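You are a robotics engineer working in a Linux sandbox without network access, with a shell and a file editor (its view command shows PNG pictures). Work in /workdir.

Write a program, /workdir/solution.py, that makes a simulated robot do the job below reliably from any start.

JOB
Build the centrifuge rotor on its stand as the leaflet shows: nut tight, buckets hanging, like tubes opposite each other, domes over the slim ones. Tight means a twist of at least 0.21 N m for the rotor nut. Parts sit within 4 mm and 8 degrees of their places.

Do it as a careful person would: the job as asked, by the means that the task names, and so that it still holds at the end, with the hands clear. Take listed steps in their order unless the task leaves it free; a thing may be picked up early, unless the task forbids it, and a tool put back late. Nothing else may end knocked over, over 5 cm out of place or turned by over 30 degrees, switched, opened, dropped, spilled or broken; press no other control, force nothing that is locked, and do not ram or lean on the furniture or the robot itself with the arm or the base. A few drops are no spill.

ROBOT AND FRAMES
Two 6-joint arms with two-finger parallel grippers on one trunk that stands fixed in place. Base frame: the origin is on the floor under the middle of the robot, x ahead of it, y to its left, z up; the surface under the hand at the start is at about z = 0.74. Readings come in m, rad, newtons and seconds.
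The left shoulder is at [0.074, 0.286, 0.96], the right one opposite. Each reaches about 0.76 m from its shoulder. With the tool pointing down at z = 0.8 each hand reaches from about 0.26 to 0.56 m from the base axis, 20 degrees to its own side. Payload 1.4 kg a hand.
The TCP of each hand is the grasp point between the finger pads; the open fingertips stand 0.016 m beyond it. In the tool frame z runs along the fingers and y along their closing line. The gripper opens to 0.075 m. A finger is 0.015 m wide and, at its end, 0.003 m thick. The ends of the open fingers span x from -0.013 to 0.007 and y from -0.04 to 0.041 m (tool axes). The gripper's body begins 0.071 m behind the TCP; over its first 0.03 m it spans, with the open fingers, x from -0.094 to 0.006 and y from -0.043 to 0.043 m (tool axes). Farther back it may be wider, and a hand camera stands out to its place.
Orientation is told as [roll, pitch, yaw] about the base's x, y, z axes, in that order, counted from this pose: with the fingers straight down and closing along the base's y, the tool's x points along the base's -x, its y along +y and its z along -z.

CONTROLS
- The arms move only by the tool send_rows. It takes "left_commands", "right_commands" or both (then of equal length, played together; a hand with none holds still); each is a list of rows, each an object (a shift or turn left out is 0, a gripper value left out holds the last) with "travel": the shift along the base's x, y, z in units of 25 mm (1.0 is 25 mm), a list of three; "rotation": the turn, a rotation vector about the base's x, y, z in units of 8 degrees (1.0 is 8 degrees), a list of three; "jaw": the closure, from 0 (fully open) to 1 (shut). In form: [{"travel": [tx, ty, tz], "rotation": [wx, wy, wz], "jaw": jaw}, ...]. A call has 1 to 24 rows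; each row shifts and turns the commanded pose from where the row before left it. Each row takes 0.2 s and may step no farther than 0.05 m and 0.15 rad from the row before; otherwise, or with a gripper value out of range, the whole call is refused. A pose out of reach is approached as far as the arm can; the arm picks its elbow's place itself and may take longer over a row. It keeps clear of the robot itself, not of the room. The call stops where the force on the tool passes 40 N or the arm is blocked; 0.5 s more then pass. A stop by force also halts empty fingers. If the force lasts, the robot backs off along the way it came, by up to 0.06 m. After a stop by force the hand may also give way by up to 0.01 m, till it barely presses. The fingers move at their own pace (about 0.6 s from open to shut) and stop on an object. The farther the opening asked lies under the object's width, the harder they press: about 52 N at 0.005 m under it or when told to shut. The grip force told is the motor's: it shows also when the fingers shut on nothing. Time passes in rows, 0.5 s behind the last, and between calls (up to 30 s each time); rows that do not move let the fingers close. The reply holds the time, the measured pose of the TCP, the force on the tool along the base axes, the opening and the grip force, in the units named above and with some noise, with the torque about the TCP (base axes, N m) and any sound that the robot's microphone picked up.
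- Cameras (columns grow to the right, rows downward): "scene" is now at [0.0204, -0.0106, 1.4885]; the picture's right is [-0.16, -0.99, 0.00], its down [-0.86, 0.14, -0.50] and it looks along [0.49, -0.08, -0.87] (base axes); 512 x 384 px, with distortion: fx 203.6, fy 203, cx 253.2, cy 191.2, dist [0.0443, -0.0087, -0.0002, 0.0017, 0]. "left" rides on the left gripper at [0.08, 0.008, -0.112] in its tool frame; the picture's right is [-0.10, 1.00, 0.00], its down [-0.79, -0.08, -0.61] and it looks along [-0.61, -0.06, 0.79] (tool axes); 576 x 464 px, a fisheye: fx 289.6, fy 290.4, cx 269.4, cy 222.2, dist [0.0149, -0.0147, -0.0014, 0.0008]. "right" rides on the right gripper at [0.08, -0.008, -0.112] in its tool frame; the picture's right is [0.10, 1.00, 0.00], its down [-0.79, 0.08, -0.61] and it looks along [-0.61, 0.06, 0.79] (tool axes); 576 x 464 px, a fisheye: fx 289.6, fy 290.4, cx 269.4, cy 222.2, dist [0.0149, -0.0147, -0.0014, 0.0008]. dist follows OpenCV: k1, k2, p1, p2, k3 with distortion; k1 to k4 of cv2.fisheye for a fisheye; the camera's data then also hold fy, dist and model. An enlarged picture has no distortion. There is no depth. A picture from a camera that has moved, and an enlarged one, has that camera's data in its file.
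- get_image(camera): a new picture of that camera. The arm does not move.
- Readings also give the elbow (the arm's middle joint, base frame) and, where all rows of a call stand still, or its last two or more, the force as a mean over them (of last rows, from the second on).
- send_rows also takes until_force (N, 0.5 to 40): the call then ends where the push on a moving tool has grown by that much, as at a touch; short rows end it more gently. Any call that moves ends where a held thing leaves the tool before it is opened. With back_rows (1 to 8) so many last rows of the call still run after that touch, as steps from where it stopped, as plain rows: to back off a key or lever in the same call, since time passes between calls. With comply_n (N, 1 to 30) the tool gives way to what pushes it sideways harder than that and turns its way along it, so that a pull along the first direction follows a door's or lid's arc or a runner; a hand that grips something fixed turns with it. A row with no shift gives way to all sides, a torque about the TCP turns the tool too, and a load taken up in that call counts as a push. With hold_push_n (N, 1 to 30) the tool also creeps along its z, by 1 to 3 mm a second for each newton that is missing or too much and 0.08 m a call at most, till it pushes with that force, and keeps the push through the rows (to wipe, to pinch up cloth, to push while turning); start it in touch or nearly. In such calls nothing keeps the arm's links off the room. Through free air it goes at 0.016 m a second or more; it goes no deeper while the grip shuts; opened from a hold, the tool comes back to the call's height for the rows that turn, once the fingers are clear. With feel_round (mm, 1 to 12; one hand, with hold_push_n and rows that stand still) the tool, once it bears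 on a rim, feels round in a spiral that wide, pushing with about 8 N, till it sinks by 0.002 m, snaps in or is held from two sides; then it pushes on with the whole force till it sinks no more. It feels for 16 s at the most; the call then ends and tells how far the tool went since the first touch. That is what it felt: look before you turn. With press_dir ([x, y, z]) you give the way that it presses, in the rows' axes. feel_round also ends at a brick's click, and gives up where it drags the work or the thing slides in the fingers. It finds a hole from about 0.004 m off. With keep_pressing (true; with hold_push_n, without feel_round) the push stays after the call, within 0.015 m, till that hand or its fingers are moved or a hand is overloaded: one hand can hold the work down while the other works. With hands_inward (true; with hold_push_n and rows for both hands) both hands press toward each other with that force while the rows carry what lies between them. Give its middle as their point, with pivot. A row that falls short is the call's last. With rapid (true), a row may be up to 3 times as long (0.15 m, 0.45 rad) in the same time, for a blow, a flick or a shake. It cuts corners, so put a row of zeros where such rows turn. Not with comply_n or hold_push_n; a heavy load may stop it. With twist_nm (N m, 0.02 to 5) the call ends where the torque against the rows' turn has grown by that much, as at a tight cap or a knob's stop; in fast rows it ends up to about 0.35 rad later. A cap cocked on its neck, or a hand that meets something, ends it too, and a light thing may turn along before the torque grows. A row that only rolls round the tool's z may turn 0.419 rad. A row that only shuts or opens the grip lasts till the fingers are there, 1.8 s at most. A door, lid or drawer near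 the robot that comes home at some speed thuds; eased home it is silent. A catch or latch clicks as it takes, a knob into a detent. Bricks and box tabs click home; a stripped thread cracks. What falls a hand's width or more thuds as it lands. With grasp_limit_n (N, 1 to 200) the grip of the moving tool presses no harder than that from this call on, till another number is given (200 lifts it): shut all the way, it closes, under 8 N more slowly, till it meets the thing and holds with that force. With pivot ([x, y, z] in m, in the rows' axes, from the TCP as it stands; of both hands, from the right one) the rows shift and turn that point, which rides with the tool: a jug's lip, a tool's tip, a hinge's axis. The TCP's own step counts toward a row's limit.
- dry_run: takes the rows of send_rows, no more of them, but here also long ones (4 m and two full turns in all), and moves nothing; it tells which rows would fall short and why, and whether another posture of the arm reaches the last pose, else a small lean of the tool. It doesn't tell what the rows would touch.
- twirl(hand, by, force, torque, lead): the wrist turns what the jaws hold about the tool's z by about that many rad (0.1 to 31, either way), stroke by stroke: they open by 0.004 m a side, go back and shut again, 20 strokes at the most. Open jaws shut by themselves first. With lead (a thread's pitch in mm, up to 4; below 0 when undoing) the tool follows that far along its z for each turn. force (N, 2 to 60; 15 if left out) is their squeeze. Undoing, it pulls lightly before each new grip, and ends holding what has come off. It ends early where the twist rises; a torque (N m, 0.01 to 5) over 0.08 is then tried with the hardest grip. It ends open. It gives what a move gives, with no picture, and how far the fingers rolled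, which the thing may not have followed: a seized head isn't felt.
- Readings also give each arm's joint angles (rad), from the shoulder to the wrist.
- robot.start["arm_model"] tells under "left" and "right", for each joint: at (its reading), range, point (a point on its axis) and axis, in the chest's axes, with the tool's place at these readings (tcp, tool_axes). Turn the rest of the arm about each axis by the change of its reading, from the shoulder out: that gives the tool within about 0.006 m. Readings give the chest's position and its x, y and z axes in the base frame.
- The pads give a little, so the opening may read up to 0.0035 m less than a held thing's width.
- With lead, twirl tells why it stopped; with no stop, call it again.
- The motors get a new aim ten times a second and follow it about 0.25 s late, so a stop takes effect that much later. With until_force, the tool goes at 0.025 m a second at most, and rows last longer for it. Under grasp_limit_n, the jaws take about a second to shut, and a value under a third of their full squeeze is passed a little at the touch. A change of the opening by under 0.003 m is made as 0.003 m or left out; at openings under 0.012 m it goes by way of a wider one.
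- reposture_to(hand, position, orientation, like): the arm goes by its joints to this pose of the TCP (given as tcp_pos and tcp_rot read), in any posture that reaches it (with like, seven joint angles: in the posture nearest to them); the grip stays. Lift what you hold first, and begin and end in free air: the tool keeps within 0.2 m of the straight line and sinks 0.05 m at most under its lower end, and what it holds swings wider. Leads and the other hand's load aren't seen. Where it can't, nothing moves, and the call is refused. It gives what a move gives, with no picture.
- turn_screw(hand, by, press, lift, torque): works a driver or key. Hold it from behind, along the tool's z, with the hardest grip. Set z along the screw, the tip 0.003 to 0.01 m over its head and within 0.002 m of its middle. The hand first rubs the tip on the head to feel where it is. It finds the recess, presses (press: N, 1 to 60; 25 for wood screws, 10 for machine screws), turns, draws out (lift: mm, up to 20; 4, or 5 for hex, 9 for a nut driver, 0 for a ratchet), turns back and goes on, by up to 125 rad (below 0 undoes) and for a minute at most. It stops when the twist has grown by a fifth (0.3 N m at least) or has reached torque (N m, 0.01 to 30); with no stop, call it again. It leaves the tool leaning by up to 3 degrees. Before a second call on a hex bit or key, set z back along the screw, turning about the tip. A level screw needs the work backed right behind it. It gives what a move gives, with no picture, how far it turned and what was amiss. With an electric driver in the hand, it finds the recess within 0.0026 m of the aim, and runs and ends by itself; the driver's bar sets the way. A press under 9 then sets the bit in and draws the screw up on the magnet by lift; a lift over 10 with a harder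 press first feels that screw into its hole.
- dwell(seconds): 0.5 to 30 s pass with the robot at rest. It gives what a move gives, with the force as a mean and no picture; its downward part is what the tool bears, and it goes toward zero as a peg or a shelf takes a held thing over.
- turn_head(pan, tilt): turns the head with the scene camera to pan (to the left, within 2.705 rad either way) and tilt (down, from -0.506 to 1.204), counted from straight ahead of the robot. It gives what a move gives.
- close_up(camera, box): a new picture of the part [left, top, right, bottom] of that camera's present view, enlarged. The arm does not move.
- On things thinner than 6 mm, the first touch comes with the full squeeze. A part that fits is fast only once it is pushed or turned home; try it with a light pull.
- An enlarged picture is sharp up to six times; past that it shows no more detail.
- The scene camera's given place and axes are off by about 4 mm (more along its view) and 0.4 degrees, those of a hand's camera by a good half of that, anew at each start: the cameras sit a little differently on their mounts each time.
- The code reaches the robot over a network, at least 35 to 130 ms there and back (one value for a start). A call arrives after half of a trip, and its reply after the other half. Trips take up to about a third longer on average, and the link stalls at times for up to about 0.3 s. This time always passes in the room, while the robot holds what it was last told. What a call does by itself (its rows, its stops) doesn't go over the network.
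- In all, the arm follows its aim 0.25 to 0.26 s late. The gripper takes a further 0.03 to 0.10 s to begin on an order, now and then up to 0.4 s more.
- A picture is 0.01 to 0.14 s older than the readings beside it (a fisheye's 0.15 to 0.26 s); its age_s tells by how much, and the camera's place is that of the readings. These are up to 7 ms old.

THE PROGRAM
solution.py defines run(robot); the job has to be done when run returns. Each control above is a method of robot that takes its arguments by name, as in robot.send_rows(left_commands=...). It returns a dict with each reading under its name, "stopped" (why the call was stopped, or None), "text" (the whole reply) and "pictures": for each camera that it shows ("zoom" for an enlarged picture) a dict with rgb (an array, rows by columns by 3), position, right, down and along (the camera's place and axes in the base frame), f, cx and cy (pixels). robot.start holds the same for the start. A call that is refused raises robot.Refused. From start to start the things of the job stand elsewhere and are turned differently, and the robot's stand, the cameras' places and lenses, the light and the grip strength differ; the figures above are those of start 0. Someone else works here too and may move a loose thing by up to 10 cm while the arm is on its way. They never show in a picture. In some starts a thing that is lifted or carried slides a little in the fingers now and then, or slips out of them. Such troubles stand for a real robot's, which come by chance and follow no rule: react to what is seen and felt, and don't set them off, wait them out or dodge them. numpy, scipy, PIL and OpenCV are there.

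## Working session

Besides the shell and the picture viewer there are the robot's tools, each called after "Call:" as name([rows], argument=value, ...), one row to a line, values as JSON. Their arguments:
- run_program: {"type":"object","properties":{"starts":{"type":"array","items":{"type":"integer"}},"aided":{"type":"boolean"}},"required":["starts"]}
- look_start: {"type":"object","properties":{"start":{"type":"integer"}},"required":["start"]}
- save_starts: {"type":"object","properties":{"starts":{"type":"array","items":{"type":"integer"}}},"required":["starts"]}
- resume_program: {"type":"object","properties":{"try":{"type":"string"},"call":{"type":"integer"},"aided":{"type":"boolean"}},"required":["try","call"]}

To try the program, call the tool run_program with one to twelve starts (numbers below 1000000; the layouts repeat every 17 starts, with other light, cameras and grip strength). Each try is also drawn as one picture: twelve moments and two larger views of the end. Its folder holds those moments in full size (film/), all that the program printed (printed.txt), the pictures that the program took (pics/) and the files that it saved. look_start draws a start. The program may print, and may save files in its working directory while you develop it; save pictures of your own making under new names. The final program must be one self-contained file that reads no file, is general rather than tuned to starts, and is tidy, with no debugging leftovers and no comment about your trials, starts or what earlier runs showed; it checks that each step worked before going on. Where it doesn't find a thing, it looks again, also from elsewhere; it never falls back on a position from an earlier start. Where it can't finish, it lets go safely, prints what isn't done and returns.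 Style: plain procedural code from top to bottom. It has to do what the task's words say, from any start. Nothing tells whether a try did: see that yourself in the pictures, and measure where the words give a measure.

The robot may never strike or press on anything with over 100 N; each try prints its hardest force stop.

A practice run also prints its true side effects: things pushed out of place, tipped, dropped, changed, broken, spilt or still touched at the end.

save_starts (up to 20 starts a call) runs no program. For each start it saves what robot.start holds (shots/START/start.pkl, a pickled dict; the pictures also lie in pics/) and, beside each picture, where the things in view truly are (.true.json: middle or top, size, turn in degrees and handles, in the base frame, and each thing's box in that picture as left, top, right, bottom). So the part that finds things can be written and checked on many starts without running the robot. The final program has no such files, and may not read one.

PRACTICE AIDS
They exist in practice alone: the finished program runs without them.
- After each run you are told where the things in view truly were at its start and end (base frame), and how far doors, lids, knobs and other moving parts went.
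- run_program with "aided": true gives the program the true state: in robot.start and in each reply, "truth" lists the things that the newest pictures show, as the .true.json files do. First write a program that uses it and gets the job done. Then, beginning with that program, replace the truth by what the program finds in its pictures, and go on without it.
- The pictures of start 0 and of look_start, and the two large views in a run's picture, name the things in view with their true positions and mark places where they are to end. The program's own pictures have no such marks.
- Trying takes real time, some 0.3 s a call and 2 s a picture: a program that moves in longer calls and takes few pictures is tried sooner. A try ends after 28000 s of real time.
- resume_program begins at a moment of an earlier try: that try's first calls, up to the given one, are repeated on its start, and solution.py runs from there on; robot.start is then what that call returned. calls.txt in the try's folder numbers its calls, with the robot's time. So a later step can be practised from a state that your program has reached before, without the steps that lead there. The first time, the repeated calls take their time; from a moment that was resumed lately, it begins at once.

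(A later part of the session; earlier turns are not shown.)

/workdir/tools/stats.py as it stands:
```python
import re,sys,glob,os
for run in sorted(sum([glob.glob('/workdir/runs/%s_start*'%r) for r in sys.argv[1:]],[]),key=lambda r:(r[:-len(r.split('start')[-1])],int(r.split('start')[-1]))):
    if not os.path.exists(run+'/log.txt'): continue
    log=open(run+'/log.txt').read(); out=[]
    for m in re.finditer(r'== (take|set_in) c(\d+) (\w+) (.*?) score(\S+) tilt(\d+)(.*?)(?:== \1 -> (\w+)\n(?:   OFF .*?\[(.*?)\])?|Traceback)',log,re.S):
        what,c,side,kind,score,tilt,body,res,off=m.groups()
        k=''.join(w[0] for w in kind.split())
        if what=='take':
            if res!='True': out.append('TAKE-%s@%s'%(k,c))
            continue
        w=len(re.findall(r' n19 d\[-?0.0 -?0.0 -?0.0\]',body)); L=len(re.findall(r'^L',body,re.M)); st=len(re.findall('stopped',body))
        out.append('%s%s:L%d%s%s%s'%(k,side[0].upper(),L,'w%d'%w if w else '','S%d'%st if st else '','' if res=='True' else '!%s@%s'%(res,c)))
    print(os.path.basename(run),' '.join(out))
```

Call:
run_program(starts=[300,301,302,303,304,305,306,307,308,309,310,311], aided=true)

```text
start 300: the program ran to its end; ended at 1329 s after 774 calls; force stops 0; side effects: none; picture: runs/032_start300/film.png
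truly, at the start (base frame, m): rotor stand middle [0.473, -0.025, 0.804], turned -79.0 degrees; rotor yoke middle [0.41, 0.209, 0.755], turned -99.0 degrees; rotor bucket middle [0.612, 0.366, 0.784], turned -114.0 degrees; blue tube adapter middle [0.445, -0.21, 0.787], turned -107.0 degrees; wide spin tube middle [0.58, -0.252, 0.803], turned -107.0 degrees; rotor bucket middle [0.599, 0.261, 0.784], turned -92.0 degrees; yellow tube adapter middle [0.433, -0.345, 0.787], turned -89.0 degrees; slim spin tube middle [0.563, -0.308, 0.803], turned -107.0 degrees; aerosol dome middle [0.299, -0.196, 0.77], turned -97.0 degrees; rotor bucket middle [0.579, 0.184, 0.784], turned -82.0 degrees; blue tube adapter middle [0.329, -0.457, 0.787], turned -57.0 degrees; wide spin tube middle [0.547, -0.363, 0.803], turned -107.0 degrees; rotor bucket middle [0.572, 0.088, 0.784], turned -90.0 degrees; yellow tube adapter middle [0.52, -0.169, 0.787], turned -65.0 degrees; slim spin tube middle [0.53, -0.419, 0.803], turned -107.0 degrees; aerosol dome middle [0.324, -0.284, 0.77], turned -92.0 degrees
truly, at the end (base frame, m): rotor stand middle [0.473, -0.024, 0.804], turned -81.0 degrees; rotor yoke middle [0.473, -0.024, 0.84], turned -81.0 degrees; rotor bucket middle [0.547, -0.012, 0.814], turned -171.0 degrees; blue tube adapter middle [0.547, -0.012, 0.822], turned -92.0 degrees; wide spin tube middle [0.548, -0.011, 0.84], turned -77.0 degrees; rotor bucket middle [0.4, -0.035, 0.814], turned -171.0 degrees; yellow tube adapter middle [0.484, -0.097, 0.822], turned -59.0 degrees; slim spin tube middle [0.46, 0.05, 0.84], turned -67.0 degrees; aerosol dome middle [0.484, -0.098, 0.879], turned -122.0 degrees; rotor bucket middle [0.46, 0.05, 0.814], turned -81.0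 degrees; blue tube adapter middle [0.4, -0.035, 0.822], turned 8.0 degrees; wide spin tube middle [0.401, -0.035, 0.84], turned -64.0 degrees; rotor bucket middle [0.484, -0.098, 0.814], turned -81.0 degrees; yellow tube adapter middle [0.46, 0.05, 0.822], turned -51.0 degrees; slim spin tube middle [0.483, -0.097, 0.84], turned -78.0 degrees; aerosol dome middle [0.46, 0.049, 0.879], turned -28.0 degrees
The nut is tightened with 0.56 N m.
DONE

start 301: the program ran to its end; ended at 1385 s after 848 calls; force stops 0; side effects: none; picture: runs/032_start301/film.png
truly, at the start (base frame, m): rotor stand middle [0.492, -0.063, 0.804], turned -77.0 degrees; rotor yoke middle [0.356, 0.212, 0.755], turned -85.0 degrees; rotor bucket middle [0.613, 0.348, 0.784], turned -68.0 degrees; blue tube adapter middle [0.343, -0.118, 0.787], turned -115.0 degrees; wide spin tube middle [0.553, -0.248, 0.803], turned -87.0 degrees; rotor bucket middle [0.543, 0.261, 0.784], turned -86.0 degrees; yellow tube adapter middle [0.456, -0.366, 0.787], turned -104.0 degrees; slim spin tube middle [0.557, -0.306, 0.803], turned -87.0 degrees; aerosol dome middle [0.458, -0.221, 0.77], turned -70.0 degrees; rotor bucket middle [0.557, 0.184, 0.784], turned -91.0 degrees; blue tube adapter middle [0.4, -0.443, 0.787], turned -91.0 degrees; wide spin tube middle [0.56, -0.364, 0.803], turned -87.0 degrees; rotor bucket middle [0.537, 0.101, 0.784], turned -112.0 degrees; yellow tube adapter middle [0.434, -0.299, 0.787], turned -91.0 degrees; slim spin tube middle [0.564, -0.422, 0.803], turned -87.0 degrees; aerosol dome middle [0.297, -0.285, 0.77], turned -93.0 degrees
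truly, at the end (base frame, m): rotor stand middle [0.492, -0.064, 0.804], turned -77.0 degrees; rotor yoke middle [0.492, -0.063, 0.84], turned -77.0 degrees; rotor bucket middle [0.476, 0.009, 0.814], turned -77.0 degrees; blue tube adapter middle [0.421, -0.079, 0.822], turned -121.0 degrees; wide spin tube middle [0.421, -0.079, 0.84], turned -62.0 degrees; rotor bucket middle [0.42, -0.08, 0.814], turned -167.0 degrees; yellow tube adapter middle [0.51, -0.135, 0.822], turned 154.0 degrees; slim spin tube middle [0.51, -0.135, 0.84], turned -61.0 degrees; aerosol dome middle [0.476, 0.01, 0.879], turned -46.0 degrees; rotor bucket middle [0.51, -0.136, 0.814], turned -77.0 degrees; blue tube adapter middle [0.567, -0.046, 0.822], turned -44.0 degrees; wide spin tube middle [0.567, -0.046, 0.84], turned -52.0 degrees; rotor bucket middle [0.566, -0.046, 0.814], turned -167.0 degrees; yellow tube adapter middle [0.476, 0.009, 0.822], turned -56.0 degrees; slim spin tube middle [0.476, 0.01, 0.84], turned -37.0 degrees; aerosol dome middle [0.51, -0.135, 0.879], turned -104.0 degrees
The nut is tightened with 0.41 N m.
A bucket has slipped out of the fingers.
A yellow adapter has slipped out of the fingers.
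DONE

start 302: the program ran to its end; ended at 1034 s after 618 calls; force stops 0; side effects: none; picture: runs/032_start302/film.png
truly, at the start (base frame, m): rotor stand middle [0.508, -0.065, 0.804], turned -124.0 degrees; rotor yoke middle [0.378, 0.166, 0.755], turned -89.0 degrees; rotor bucket middle [0.589, 0.337, 0.784], turned -85.0 degrees; blue tube adapter middle [0.424, -0.192, 0.787], turned -103.0 degrees; wide spin tube middle [0.591, -0.221, 0.803], turned -94.0 degrees; rotor bucket middle [0.585, 0.261, 0.784], turned -93.0 degrees; yellow tube adapter middle [0.465, -0.351, 0.787], turned -100.0 degrees; slim spin tube middle [0.587, -0.279, 0.803], turned -94.0 degrees; aerosol dome middle [0.329, -0.153, 0.77], turned -94.0 degrees; rotor bucket middle [0.535, 0.177, 0.784], turned -82.0 degrees; blue tube adapter middle [0.449, -0.475, 0.787], turned -68.0 degrees; wide spin tube middle [0.583, -0.337, 0.803], turned -94.0 degrees; rotor bucket middle [0.537, 0.077, 0.784], turned -98.0 degrees; yellow tube adapter middle [0.496, -0.285, 0.787], turned -88.0 degrees; slim spin tube middle [0.58, -0.395, 0.803], turned -94.0 degrees; aerosol dome middle [0.346, -0.285, 0.77], turned -129.0 degrees
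truly, at the end (base frame, m): rotor stand middle [0.508, -0.065, 0.804], turned -124.0 degrees; rotor yoke middle [0.508, -0.065, 0.84], turned -123.0 degrees; rotor bucket middle [0.468, -0.128, 0.814], turned -123.0 degrees; blue tube adapter middle [0.468, -0.128, 0.822], turned -92.0 degrees; wide spin tube middle [0.55, -0.003, 0.84], turned -74.0 degrees; rotor bucket middle [0.445, -0.024, 0.814], turned 146.0 degrees; yellow tube adapter middle [0.445, -0.024, 0.822], turned -60.0 degrees; slim spin tube middle [0.445, -0.024, 0.84], turned -64.0 degrees; aerosol dome middle [0.57, -0.108, 0.879], turned -105.0 degrees; rotor bucket middle [0.57, -0.107, 0.814], turned -33.0 degrees; blue tube adapter middle [0.549, -0.003, 0.822], turned -13.0 degrees; wide spin tube middle [0.469, -0.127, 0.84], turned -63.0 degrees; rotor bucket middle [0.549, -0.003, 0.814], turned -124.0 degrees; yellow tube adapter middle [0.57, -0.107, 0.822], turned -73.0 degrees; slim spin tube middle [0.571, -0.108, 0.84], turned -64.0 degrees; aerosol dome middle [0.444, -0.025, 0.879], turned -99.0 degrees
The nut is tightened with 0.47 N m.
DONE

start 303: the program ran to its end; ended at 1196 s after 732 calls; force stops 0; side effects: none; picture: runs/032_start303/film.png
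truly, at the start (base frame, m): rotor stand middle [0.49, -0.045, 0.804], turned -76.0 degrees; rotor yoke middle [0.391, 0.175, 0.755], turned -90.0 degrees; rotor bucket middle [0.488, 0.386, 0.784], turned -63.0 degrees; blue tube adapter middle [0.46, -0.167, 0.787], turned -101.0 degrees; wide spin tube middle [0.536, -0.286, 0.803], turned -67.0 degrees; rotor bucket middle [0.542, 0.291, 0.784], turned -96.0 degrees; yellow tube adapter middle [0.437, -0.349, 0.787], turned -90.0 degrees; slim spin tube middle [0.559, -0.34, 0.803], turned -67.0 degrees; aerosol dome middle [0.319, -0.153, 0.77], turned -54.0 degrees; rotor bucket middle [0.589, 0.177, 0.784], turned -81.0 degrees; blue tube adapter middle [0.401, -0.448, 0.787], turned -94.0 degrees; wide spin tube middle [0.582, -0.393, 0.803], turned -67.0 degrees; rotor bucket middle [0.559, 0.085, 0.784], turned -68.0 degrees; yellow tube adapter middle [0.56, -0.16, 0.787], turned -77.0 degrees; slim spin tube middle [0.605, -0.446, 0.803], turned -67.0 degrees; aerosol dome middle [0.396, -0.268, 0.77], turned -105.0 degrees
truly, at the end (base frame, m): rotor stand middle [0.49, -0.045, 0.804], turned -76.0 degrees; rotor yoke middle [0.49, -0.045, 0.84], turned -76.0 degrees; rotor bucket middle [0.471, 0.028, 0.814], turned -76.0 degrees; blue tube adapter middle [0.417, -0.062, 0.822], turned -86.0 degrees; wide spin tube middle [0.417, -0.062, 0.84], turned -32.0 degrees; rotor bucket middle [0.416, -0.063, 0.814], turned -166.0 degrees; yellow tube adapter middle [0.508, -0.118, 0.822], turned -60.0 degrees; slim spin tube middle [0.508, -0.117, 0.84], turned -41.0 degrees; aerosol dome middle [0.507, -0.118, 0.879], turned -64.0 degrees; rotor bucket middle [0.563, -0.027, 0.814], turned -166.0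 degrees; blue tube adapter middle [0.564, -0.027, 0.822], turned -38.0 degrees; wide spin tube middle [0.565, -0.027, 0.84], turned -25.0 degrees; rotor bucket middle [0.508, -0.118, 0.814], turned -76.0 degrees; yellow tube adapter middle [0.472, 0.028, 0.822], turned -49.0 degrees; slim spin tube middle [0.472, 0.028, 0.84], turned -9.0 degrees; aerosol dome middle [0.472, 0.028, 0.879], turned -63.0 degrees
The nut is tightened with 0.52 N m.
DONE

start 304: the program ran to its end; ended at 3214 s after 1210 calls; force stops 0; side effects: none; picture: runs/032_start304/film.png
truly, at the start (base frame, m): rotor stand middle [0.506, -0.093, 0.804], turned -110.0 degrees; rotor yoke middle [0.395, 0.176, 0.755], turned -85.0 degrees; rotor bucket middle [0.676, 0.278, 0.784], turned -59.0 degrees; blue tube adapter middle [0.337, -0.156, 0.787], turned -88.0 degrees; wide spin tube middle [0.553, -0.258, 0.803], turned -83.0 degrees; rotor bucket middle [0.556, 0.232, 0.784], turned -66.0 degrees; yellow tube adapter middle [0.474, -0.395, 0.787], turned -86.0 degrees; slim spin tube middle [0.56, -0.316, 0.803], turned -83.0 degrees; aerosol dome middle [0.309, -0.24, 0.77], turned -116.0 degrees; rotor bucket middle [0.56, 0.124, 0.784], turned -94.0 degrees; blue tube adapter middle [0.546, -0.501, 0.787], turned -87.0 degrees; wide spin tube middle [0.567, -0.373, 0.803], turned -83.0 degrees; rotor bucket middle [0.587, 0.041, 0.784], turned -109.0 degrees; yellow tube adapter middle [0.46, -0.323, 0.787], turned -108.0 degrees; slim spin tube middle [0.574, -0.431, 0.803], turned -83.0 degrees; aerosol dome middle [0.34, -0.349, 0.77], turned -81.0 degrees
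truly, at the end (base frame, m): rotor stand middle [0.505, -0.094, 0.804], turned -110.0 degrees; rotor yoke middle [0.505, -0.094, 0.84], turned -110.0 degrees; rotor bucket middle [0.48, -0.165, 0.814], turned -109.0 degrees; blue tube adapter middle [0.337, -0.156, 0.787], turned -88.0 degrees; wide spin tube middle [0.553, -0.258, 0.803], turned -83.0 degrees; rotor bucket middle [0.434, -0.069, 0.814], turned -20.0 degrees; yellow tube adapter middle [0.474, -0.395, 0.787], turned -86.0 degrees; slim spin tube middle [0.56, -0.316, 0.803], turned -83.0 degrees; aerosol dome middle [0.309, -0.24, 0.77], turned -116.0 degrees; rotor bucket middle [0.531, -0.024, 0.814], turned -110.0 degrees; blue tube adapter middle [0.546, -0.501, 0.787], turned -87.0 degrees; wide spin tube middle [0.567, -0.373, 0.803], turned -83.0 degrees; rotor bucket middle [0.606, -0.06, 0.765], turned -48.0 degrees; yellow tube adapter middle [0.46, -0.323, 0.787], turned -108.0 degrees; slim spin tube middle [0.574, -0.431, 0.803], turned -83.0 degrees; aerosol dome middle [0.34, -0.349, 0.77], turned -81.0 degrees
The nut is tightened with 0.56 N m.
A bucket has slipped out of the fingers.
FAIL hang_buckets Unfinished('a bucket could not be put into its place')

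start 305: the program ran to its end; ended at 1233 s after 742 calls; force stops 0; side effects: none; picture: runs/032_start305/film.png
truly, at the start (base frame, m): rotor stand middle [0.488, -0.024, 0.804], turned -76.0 degrees; rotor yoke middle [0.412, 0.213, 0.755], turned -83.0 degrees; rotor bucket middle [0.572, 0.361, 0.784], turned -96.0 degrees; blue tube adapter middle [0.52, -0.176, 0.787], turned -87.0 degrees; wide spin tube middle [0.57, -0.276, 0.803], turned -91.0 degrees; rotor bucket middle [0.581, 0.267, 0.784], turned -88.0 degrees; yellow tube adapter middle [0.464, -0.346, 0.787], turned -101.0 degrees; slim spin tube middle [0.568, -0.334, 0.803], turned -91.0 degrees; aerosol dome middle [0.348, -0.196, 0.77], turned -73.0 degrees; rotor bucket middle [0.585, 0.196, 0.784], turned -94.0 degrees; blue tube adapter middle [0.44, -0.472, 0.787], turned -83.0 degrees; wide spin tube middle [0.567, -0.392, 0.803], turned -91.0 degrees; rotor bucket middle [0.573, 0.102, 0.784], turned -95.0 degrees; yellow tube adapter middle [0.434, -0.28, 0.787], turned -100.0 degrees; slim spin tube middle [0.566, -0.45, 0.803], turned -91.0 degrees; aerosol dome middle [0.347, -0.282, 0.77], turned -79.0 degrees
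truly, at the end (base frame, m): rotor stand middle [0.488, -0.024, 0.804], turned -77.0 degrees; rotor yoke middle [0.488, -0.024, 0.84], turned -167.0 degrees; rotor bucket middle [0.472, 0.049, 0.814], turned -77.0 degrees; blue tube adapter middle [0.562, -0.005, 0.822], turned -73.0 degrees; wide spin tube middle [0.415, -0.039, 0.84], turned -57.0 degrees; rotor bucket middle [0.415, -0.04, 0.814], turned -167.0 degrees; yellow tube adapter middle [0.471, 0.05, 0.822], turned -49.0 degrees; slim spin tube middle [0.507, -0.097, 0.84], turned -61.0 degrees; aerosol dome middle [0.472, 0.049, 0.879], turned -46.0 degrees; rotor bucket middle [0.561, -0.005, 0.814], turned -167.0 degrees; blue tube adapter middle [0.415, -0.04, 0.822], turned -22.0 degrees; wide spin tube middle [0.563, -0.005, 0.84], turned -51.0 degrees; rotor bucket middle [0.507, -0.097, 0.814], turned -77.0 degrees; yellow tube adapter middle [0.507, -0.097, 0.822], turned -81.0 degrees; slim spin tube middle [0.472, 0.05, 0.84], turned -30.0 degrees; aerosol dome middle [0.507, -0.096, 0.879], turned -59.0 degrees
A yoke has slipped out of the fingers.
The nut is tightened with 0.49 N m.
A dome has slipped out of the fingers.
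DONE

start 306: the program ran to its end; ended at 1090 s after 648 calls; force stops 0; side effects: none; picture: runs/032_start306/film.png
truly, at the start (base frame, m): rotor stand middle [0.485, -0.025, 0.804], turned -75.0 degrees; rotor yoke middle [0.391, 0.235, 0.755], turned -115.0 degrees; rotor bucket middle [0.66, 0.364, 0.784], turned -120.0 degrees; blue tube adapter middle [0.452, -0.164, 0.787], turned -77.0 degrees; wide spin tube middle [0.57, -0.194, 0.803], turned -90.0 degrees; rotor bucket middle [0.628, 0.271, 0.784], turned -71.0 degrees; yellow tube adapter middle [0.457, -0.355, 0.787], turned -83.0 degrees; slim spin tube middle [0.57, -0.252, 0.803], turned -90.0 degrees; aerosol dome middle [0.344, -0.126, 0.77], turned -54.0 degrees; rotor bucket middle [0.575, 0.184, 0.784], turned -85.0 degrees; blue tube adapter middle [0.359, -0.448, 0.787], turned -124.0 degrees; wide spin tube middle [0.569, -0.31, 0.803], turned -90.0 degrees; rotor bucket middle [0.598, 0.105, 0.784], turned -92.0 degrees; yellow tube adapter middle [0.424, -0.282, 0.787], turned -92.0 degrees; slim spin tube middle [0.569, -0.368, 0.803], turned -90.0 degrees; aerosol dome middle [0.308, -0.282, 0.77], turned -98.0 degrees
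truly, at the end (base frame, m): rotor stand middle [0.485, -0.025, 0.804], turned -75.0 degrees; rotor yoke middle [0.485, -0.026, 0.84], turned -165.0 degrees; rotor bucket middle [0.505, -0.097, 0.814], turned -75.0 degrees; blue tube adapter middle [0.557, -0.007, 0.822], turned -68.0 degrees; wide spin tube middle [0.558, -0.007, 0.84], turned -70.0 degrees; rotor bucket middle [0.413, -0.044, 0.814], turned -165.0 degrees; yellow tube adapter middle [0.466, 0.048, 0.822], turned -37.0 degrees; slim spin tube middle [0.505, -0.097, 0.84], turned -73.0 degrees; aerosol dome middle [0.466, 0.047, 0.879], turned -39.0 degrees; rotor bucket middle [0.466, 0.047, 0.814], turned -74.0 degrees; blue tube adapter middle [0.412, -0.043, 0.822], turned -63.0 degrees; wide spin tube middle [0.413, -0.043, 0.84], turned -55.0 degrees; rotor bucket middle [0.558, -0.007, 0.814], turned -165.0 degrees; yellow tube adapter middle [0.505, -0.097, 0.822], turned -70.0 degrees; slim spin tube middle [0.467, 0.048, 0.84], turned -45.0 degrees; aerosol dome middle [0.505, -0.097, 0.879], turned -38.0 degrees
The nut is tightened with 0.59 N m.
DONE

start 307: the program ran to its end; ended at 1116 s after 651 calls; force stops 0; side effects: none; picture: runs/032_start307/film.png
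truly, at the start (base frame, m): rotor stand middle [0.471, -0.087, 0.804], turned -86.0 degrees; rotor yoke middle [0.378, 0.234, 0.755], turned -72.0 degrees; rotor bucket middle [0.606, 0.347, 0.784], turned -99.0 degrees; blue tube adapter middle [0.49, -0.202, 0.787], turned -85.0 degrees; wide spin tube middle [0.608, -0.197, 0.803], turned -93.0 degrees; rotor bucket middle [0.562, 0.263, 0.784], turned -81.0 degrees; yellow tube adapter middle [0.491, -0.361, 0.787], turned -100.0 degrees; slim spin tube middle [0.605, -0.255, 0.803], turned -93.0 degrees; aerosol dome middle [0.333, -0.19, 0.77], turned -69.0 degrees; rotor bucket middle [0.577, 0.184, 0.784], turned -96.0 degrees; blue tube adapter middle [0.33, -0.453, 0.787], turned -70.0 degrees; wide spin tube middle [0.601, -0.313, 0.803], turned -93.0 degrees; rotor bucket middle [0.568, 0.071, 0.784], turned -79.0 degrees; yellow tube adapter middle [0.446, -0.294, 0.787], turned -99.0 degrees; slim spin tube middle [0.598, -0.371, 0.803], turned -93.0 degrees; aerosol dome middle [0.366, -0.3, 0.77], turned -108.0 degrees
truly, at the end (base frame, m): rotor stand middle [0.471, -0.087, 0.804], turned -86.0 degrees; rotor yoke middle [0.471, -0.087, 0.84], turned -86.0 degrees; rotor bucket middle [0.546, -0.083, 0.814], turned -176.0 degrees; blue tube adapter middle [0.546, -0.083, 0.822], turned -68.0 degrees; wide spin tube middle [0.546, -0.083, 0.84], turned -78.0 degrees; rotor bucket middle [0.466, -0.012, 0.814], turned -86.0 degrees; yellow tube adapter middle [0.466, -0.011, 0.822], turned -55.0 degrees; slim spin tube middle [0.467, -0.012, 0.84], turned -64.0 degrees; aerosol dome middle [0.475, -0.163, 0.879], turned -74.0 degrees; rotor bucket middle [0.395, -0.091, 0.814], turned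 -176.0 degrees; blue tube adapter middle [0.396, -0.09, 0.822], turned -9.0 degrees; wide spin tube middle [0.396, -0.089, 0.84], turned -59.0 degrees; rotor bucket middle [0.475, -0.162, 0.814], turned -86.0 degrees; yellow tube adapter middle [0.475, -0.163, 0.822], turned -83.0 degrees; slim spin tube middle [0.475, -0.163, 0.84], turned -66.0 degrees; aerosol dome middle [0.466, -0.012, 0.879], turned -73.0 degrees
The nut is tightened with 0.50 N m.
DONE

start 308: the program ran to its end; ended at 1052 s after 644 calls; force stops 0; side effects: none; picture: runs/032_start308/film.png
truly, at the start (base frame, m): rotor stand middle [0.469, -0.076, 0.804], turned -82.0 degrees; rotor yoke middle [0.377, 0.189, 0.755], turned -96.0 degrees; rotor bucket middle [0.487, 0.355, 0.784], turned -101.0 degrees; blue tube adapter middle [0.545, -0.192, 0.787], turned -68.0 degrees; wide spin tube middle [0.576, -0.275, 0.803], turned -77.0 degrees; rotor bucket middle [0.594, 0.274, 0.784], turned -122.0 degrees; yellow tube adapter middle [0.478, -0.354, 0.787], turned -86.0 degrees; slim spin tube middle [0.589, -0.331, 0.803], turned -77.0 degrees; aerosol dome middle [0.312, -0.167, 0.77], turned -107.0 degrees; rotor bucket middle [0.562, 0.185, 0.784], turned -86.0 degrees; blue tube adapter middle [0.387, -0.461, 0.787], turned -68.0 degrees; wide spin tube middle [0.602, -0.388, 0.803], turned -77.0 degrees; rotor bucket middle [0.57, 0.1, 0.784], turned -111.0 degrees; yellow tube adapter middle [0.488, -0.283, 0.787], turned -83.0 degrees; slim spin tube middle [0.616, -0.444, 0.803], turned -77.0 degrees; aerosol dome middle [0.405, -0.293, 0.77], turned -96.0 degrees
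truly, at the end (base frame, m): rotor stand middle [0.469, -0.077, 0.804], turned -83.0 degrees; rotor yoke middle [0.469, -0.076, 0.84], turned -82.0 degrees; rotor bucket middle [0.458, -0.003, 0.814], turned -82.0 degrees; blue tube adapter middle [0.543, -0.067, 0.822], turned -28.0 degrees; wide spin tube middle [0.396, -0.085, 0.84], turned -47.0 degrees; rotor bucket middle [0.543, -0.067, 0.814], turned -172.0 degrees; yellow tube adapter middle [0.479, -0.15, 0.822], turned -56.0 degrees; slim spin tube middle [0.479, -0.151, 0.84], turned -54.0 degrees; aerosol dome middle [0.479, -0.15, 0.879], turned -114.0 degrees; rotor bucket middle [0.395, -0.086, 0.814], turned -172.0 degrees; blue tube adapter middle [0.396, -0.085, 0.822], turned -13.0 degrees; wide spin tube middle [0.543, -0.067, 0.84], turned -41.0 degrees; rotor bucket middle [0.479, -0.15, 0.814], turned -81.0 degrees; yellow tube adapter middle [0.458, -0.002, 0.822], turned -47.0 degrees; slim spin tube middle [0.459, -0.003, 0.84], turned -22.0 degrees; aerosol dome middle [0.458, -0.002, 0.879], turned -61.0 degrees
The nut is tightened with 0.63 N m.
DONE

start 309: the program ran to its end; ended at 1190 s after 724 calls; force stops 0; side effects: none; picture: runs/032_start309/film.png
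truly, at the start (base frame, m): rotor stand middle [0.473, -0.048, 0.804], turned -122.0 degrees; rotor yoke middle [0.365, 0.222, 0.755], turned -85.0 degrees; rotor bucket middle [0.556, 0.343, 0.784], turned -94.0 degrees; blue tube adapter middle [0.429, -0.175, 0.787], turned -96.0 degrees; wide spin tube middle [0.539, -0.252, 0.803], turned -74.0 degrees; rotor bucket middle [0.658, 0.269, 0.784], turned -58.0 degrees; yellow tube adapter middle [0.447, -0.358, 0.787], turned -88.0 degrees; slim spin tube middle [0.555, -0.308, 0.803], turned -74.0 degrees; aerosol dome middle [0.346, -0.192, 0.77], turned -100.0 degrees; rotor bucket middle [0.539, 0.197, 0.784], turned -79.0 degrees; blue tube adapter middle [0.43, -0.44, 0.787], turned -67.0 degrees; wide spin tube middle [0.571, -0.364, 0.803], turned -74.0 degrees; rotor bucket middle [0.581, 0.1, 0.784], turned -111.0 degrees; yellow tube adapter middle [0.429, -0.267, 0.787], turned -89.0 degrees; slim spin tube middle [0.587, -0.419, 0.803], turned -74.0 degrees; aerosol dome middle [0.328, -0.31, 0.77], turned -91.0 degrees
truly, at the end (base frame, m): rotor stand middle [0.472, -0.049, 0.804], turned -122.0 degrees; rotor yoke middle [0.472, -0.049, 0.84], turned -123.0 degrees; rotor bucket middle [0.409, -0.007, 0.814], turned 147.0 degrees; blue tube adapter middle [0.431, -0.113, 0.822], turned -96.0 degrees; wide spin tube middle [0.43, -0.112, 0.84], turned -54.0 degrees; rotor bucket middle [0.431, -0.112, 0.814], turned -123.0 degrees; yellow tube adapter middle [0.536, -0.089, 0.822], turned -52.0 degrees; slim spin tube middle [0.409, -0.007, 0.84], turned -32.0 degrees; aerosol dome middle [0.536, -0.089, 0.879], turned -94.0 degrees; rotor bucket middle [0.536, -0.089, 0.814], turned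 -33.0 degrees; blue tube adapter middle [0.511, 0.014, 0.822], turned -14.0 degrees; wide spin tube middle [0.511, 0.015, 0.84], turned -40.0 degrees; rotor bucket middle [0.512, 0.014, 0.814], turned -123.0 degrees; yellow tube adapter middle [0.409, -0.007, 0.822], turned -53.0 degrees; slim spin tube middle [0.537, -0.089, 0.84], turned -34.0 degrees; aerosol dome middle [0.409, -0.007, 0.879], turned -51.0 degrees
The nut is tightened with 0.54 N m.
DONE

start 310: the program ran to its end; ended at 1095 s after 662 calls; force stops 0; side effects: none; picture: runs/032_start310/film.png
truly, at the start (base frame, m): rotor stand middle [0.474, -0.09, 0.804], turned -118.0 degrees; rotor yoke middle [0.393, 0.125, 0.755], turned -98.0 degrees; rotor bucket middle [0.538, 0.305, 0.784], turned -95.0 degrees; blue tube adapter middle [0.328, -0.132, 0.787], turned -77.0 degrees; wide spin tube middle [0.543, -0.28, 0.803], turned -91.0 degrees; rotor bucket middle [0.66, 0.231, 0.784], turned -60.0 degrees; yellow tube adapter middle [0.453, -0.401, 0.787], turned -91.0 degrees; slim spin tube middle [0.542, -0.338, 0.803], turned -91.0 degrees; aerosol dome middle [0.306, -0.25, 0.77], turned -79.0 degrees; rotor bucket middle [0.577, 0.14, 0.784], turned -86.0 degrees; blue tube adapter middle [0.34, -0.511, 0.787], turned -82.0 degrees; wide spin tube middle [0.54, -0.396, 0.803], turned -91.0 degrees; rotor bucket middle [0.566, 0.04, 0.784], turned -85.0 degrees; yellow tube adapter middle [0.446, -0.324, 0.787], turned -84.0 degrees; slim spin tube middle [0.539, -0.454, 0.803], turned -91.0 degrees; aerosol dome middle [0.304, -0.344, 0.77], turned -79.0 degrees
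truly, at the end (base frame, m): rotor stand middle [0.474, -0.09, 0.804], turned -118.0 degrees; rotor yoke middle [0.473, -0.09, 0.84], turned -118.0 degrees; rotor bucket middle [0.406, -0.056, 0.814], turned 152.0 degrees; blue tube adapter middle [0.438, -0.157, 0.822], turned -86.0 degrees; wide spin tube middle [0.437, -0.157, 0.84], turned -71.0 degrees; rotor bucket middle [0.54, -0.125, 0.814], turned -29.0 degrees; yellow tube adapter middle [0.541, -0.125, 0.822], turned -56.0 degrees; slim spin tube middle [0.407, -0.056, 0.84], turned -51.0 degrees; aerosol dome middle [0.54, -0.125, 0.879], turned -100.0 degrees; rotor bucket middle [0.509, -0.024, 0.814], turned -118.0 degrees; blue tube adapter middle [0.51, -0.024, 0.822], turned -16.0 degrees; wide spin tube middle [0.511, -0.024, 0.84], turned -51.0 degrees; rotor bucket middle [0.438, -0.157, 0.814], turned -118.0 degrees; yellow tube adapter middle [0.407, -0.055, 0.822], turned -47.0 degrees; slim spin tube middle [0.541, -0.125, 0.84], turned -52.0 degrees; aerosol dome middle [0.407, -0.055, 0.879], turned -11.0 degrees
The nut is tightened with 0.46 N m.
DONE

start 311: the program ran to its end; ended at 1064 s after 633 calls; force stops 0; side effects: none; picture: runs/032_start311/film.png
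truly, at the start (base frame, m): rotor stand middle [0.469, -0.065, 0.804], turned -117.0 degrees; rotor yoke middle [0.387, 0.174, 0.755], turned -86.0 degrees; rotor bucket middle [0.56, 0.385, 0.784], turned -127.0 degrees; blue tube adapter middle [0.427, -0.201, 0.787], turned -84.0 degrees; wide spin tube middle [0.546, -0.235, 0.803], turned -84.0 degrees; rotor bucket middle [0.663, 0.272, 0.784], turned -82.0 degrees; yellow tube adapter middle [0.438, -0.352, 0.787], turned -115.0 degrees; slim spin tube middle [0.552, -0.293, 0.803], turned -84.0 degrees; aerosol dome middle [0.335, -0.127, 0.77], turned -69.0 degrees; rotor bucket middle [0.541, 0.184, 0.784], turned -88.0 degrees; blue tube adapter middle [0.451, -0.453, 0.787], turned -80.0 degrees; wide spin tube middle [0.558, -0.35, 0.803], turned -84.0 degrees; rotor bucket middle [0.551, 0.107, 0.784], turned -99.0 degrees; yellow tube adapter middle [0.444, -0.275, 0.787], turned -84.0 degrees; slim spin tube middle [0.563, -0.408, 0.803], turned -84.0 degrees; aerosol dome middle [0.308, -0.265, 0.77], turned -58.0 degrees
truly, at the end (base frame, m): rotor stand middle [0.469, -0.065, 0.804], turned -118.0 degrees; rotor yoke middle [0.469, -0.065, 0.84], turned -119.0 degrees; rotor bucket middle [0.535, -0.101, 0.814], turned 151.0 degrees; blue tube adapter middle [0.434, -0.13, 0.822], turned -58.0 degrees; wide spin tube middle [0.435, -0.13, 0.84], turned -65.0 degrees; rotor bucket middle [0.434, -0.13, 0.814], turned -119.0 degrees; yellow tube adapter middle [0.405, -0.027, 0.822], turned -65.0 degrees; slim spin tube middle [0.405, -0.027, 0.84], turned -44.0 degrees; aerosol dome middle [0.535, -0.1, 0.879], turned -81.0 degrees; rotor bucket middle [0.404, -0.028, 0.814], turned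 -30.0 degrees; blue tube adapter middle [0.507, 0.001, 0.822], turned -20.0 degrees; wide spin tube middle [0.507, 0.001, 0.84], turned -44.0 degrees; rotor bucket middle [0.506, 0.001, 0.814], turned -119.0 degrees; yellow tube adapter middle [0.536, -0.1, 0.822], turned -69.0 degrees; slim spin tube middle [0.536, -0.1, 0.84], turned -50.0 degrees; aerosol dome middle [0.404, -0.027, 0.879], turned -58.0 degrees
The nut is tightened with 0.46 N m.
DONE
```

```bash
cd /workdir && python tools/stats.py 032 2>&1 | tail -40; grep -n "slipped\|####\|recover\|identify\|take ->\|set_in ->" runs/032_start304/log.txt | tail -80 | cut -c1-220
```

```text
032_start300 yL:L4 TAKE-n@42 nR:L4 bL:L4 bL:L4 bL:L5 bL:L4 baR:L4 yaR:L4 yaR:L4 baR:L5 wtR:L4 stR:L5 stR:L14w3 wtR:L4 dR:L7w1 dR:L7w2
032_start301 yL:L5 nR:L4 bL:L0S2!False@213 bL:L5!False@287 bL:L4 bL:L5 bL:L6 bL:L5 bL:L4 baR:L5 yaR:L0S2!False@512 yaR:L5 yaR:L5 yaR:L4 yaR:L4 baR:L4 wtR:L4 stR:L4 stR:L5 wtR:L4 dR:L4 dR:L4
032_start302 yL:L4 nR:L5 bL:L5 bL:L5 bL:L4 bL:L4 baR:L5 yaR:L6 yaR:L4 baR:L4 wtR:L4 stR:L4 stR:L5 wtR:L4 dR:L4 dR:L4
032_start303 baR:L4 yaR:L4 yL:L4 nR:L4 bL:L8 bL:L4 bL:L4 bL:L4 baR:L4 yaR:L4 yaR:L5 baR:L4 wtR:L5 stR:L6 stR:L4 wtR:L5 dR:L8w1 dR:L4
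032_start304 TAKE-y@20 yL:L5 nR:L4 bL:L0S2!False@231 bL:L7 bL:L4 bL:L4 TAKE-b@1147
032_start305 yL:L0S2!False@29 TAKE-y@37 yL:L5 nR:L6w1 bL:L4 bL:L4 bL:L4 bL:L4 baR:L4 yaR:L4 yaR:L5 baR:L5 wtR:L6 stR:L6 stR:L6 wtR:L4 dR:L0S2!False@647 dR:L11w2 dR:L4
032_start306 yL:L5 nR:L4 bL:L4 bL:L4 bL:L5 bL:L4 baR:L5 yaR:L4 yaR:L4 baR:L4 wtR:L4 stR:L5 stR:L4 wtR:L4 dR:L4 dR:L8w2
032_start307 baR:L4 yL:L4 nR:L4 bL:L5 bL:L4 bL:L5 bL:L5 baL:L4 yaR:L4 yaR:L4 baR:L4 wtR:L6 stR:L6 stR:L4 wtR:L4 dR:L5 dR:L9w1
032_start308 yL:L6w1 nR:L4 bL:L4 bL:L4 bL:L5 bL:L4 baR:L5 yaR:L4 yaR:L4 baR:L4 wtR:L5 stR:L5 stR:L5 wtR:L5 dR:L4 dR:L6
032_start309 baR:L5 yL:L5 nR:L7w1 bL:L4 bL:L4 bL:L6 bL:L6 baL:L4 baR:L5 yaR:L6 yaR:L4 wtR:L5w1 stR:L4 stR:L4 wtR:L5 dR:L6 dR:L6
032_start310 yL:L4 nR:L6 bL:L5S2 bL:L4 bL:L4 TAKE-b@295 bL:L5 yaR:L5 baR:L5 yaR:L4 baR:L4 wtR:L5 stR:L4 stR:L6 wtR:L7 dR:L4 dR:L6w1
032_start311 yL:L4w1 TAKE-n@45 nR:L4 bL:L4 bL:L4 bL:L5 bL:L4 baR:L5 yaR:L4 yaR:L4 baR:L4 wtR:L6 stR:L5 stR:L5 wtR:L4 dR:L6 dR:L4
1:#### survey
22:#### mount_yoke
29:== take -> False
43:== take -> True
72:== set_in -> True
76:#### fasten_nut
87:== take -> True
106:== set_in -> True
244:#### hang_buckets
260:== take -> True
266:== set_in -> False
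315:== take -> True
356:== set_in -> True
370:== take -> True
398:== set_in -> True
413:== take -> True
436:== set_in -> True
1224:== take -> False
1281:    checkpoint(); log('#### '+step.__name__); step()
```

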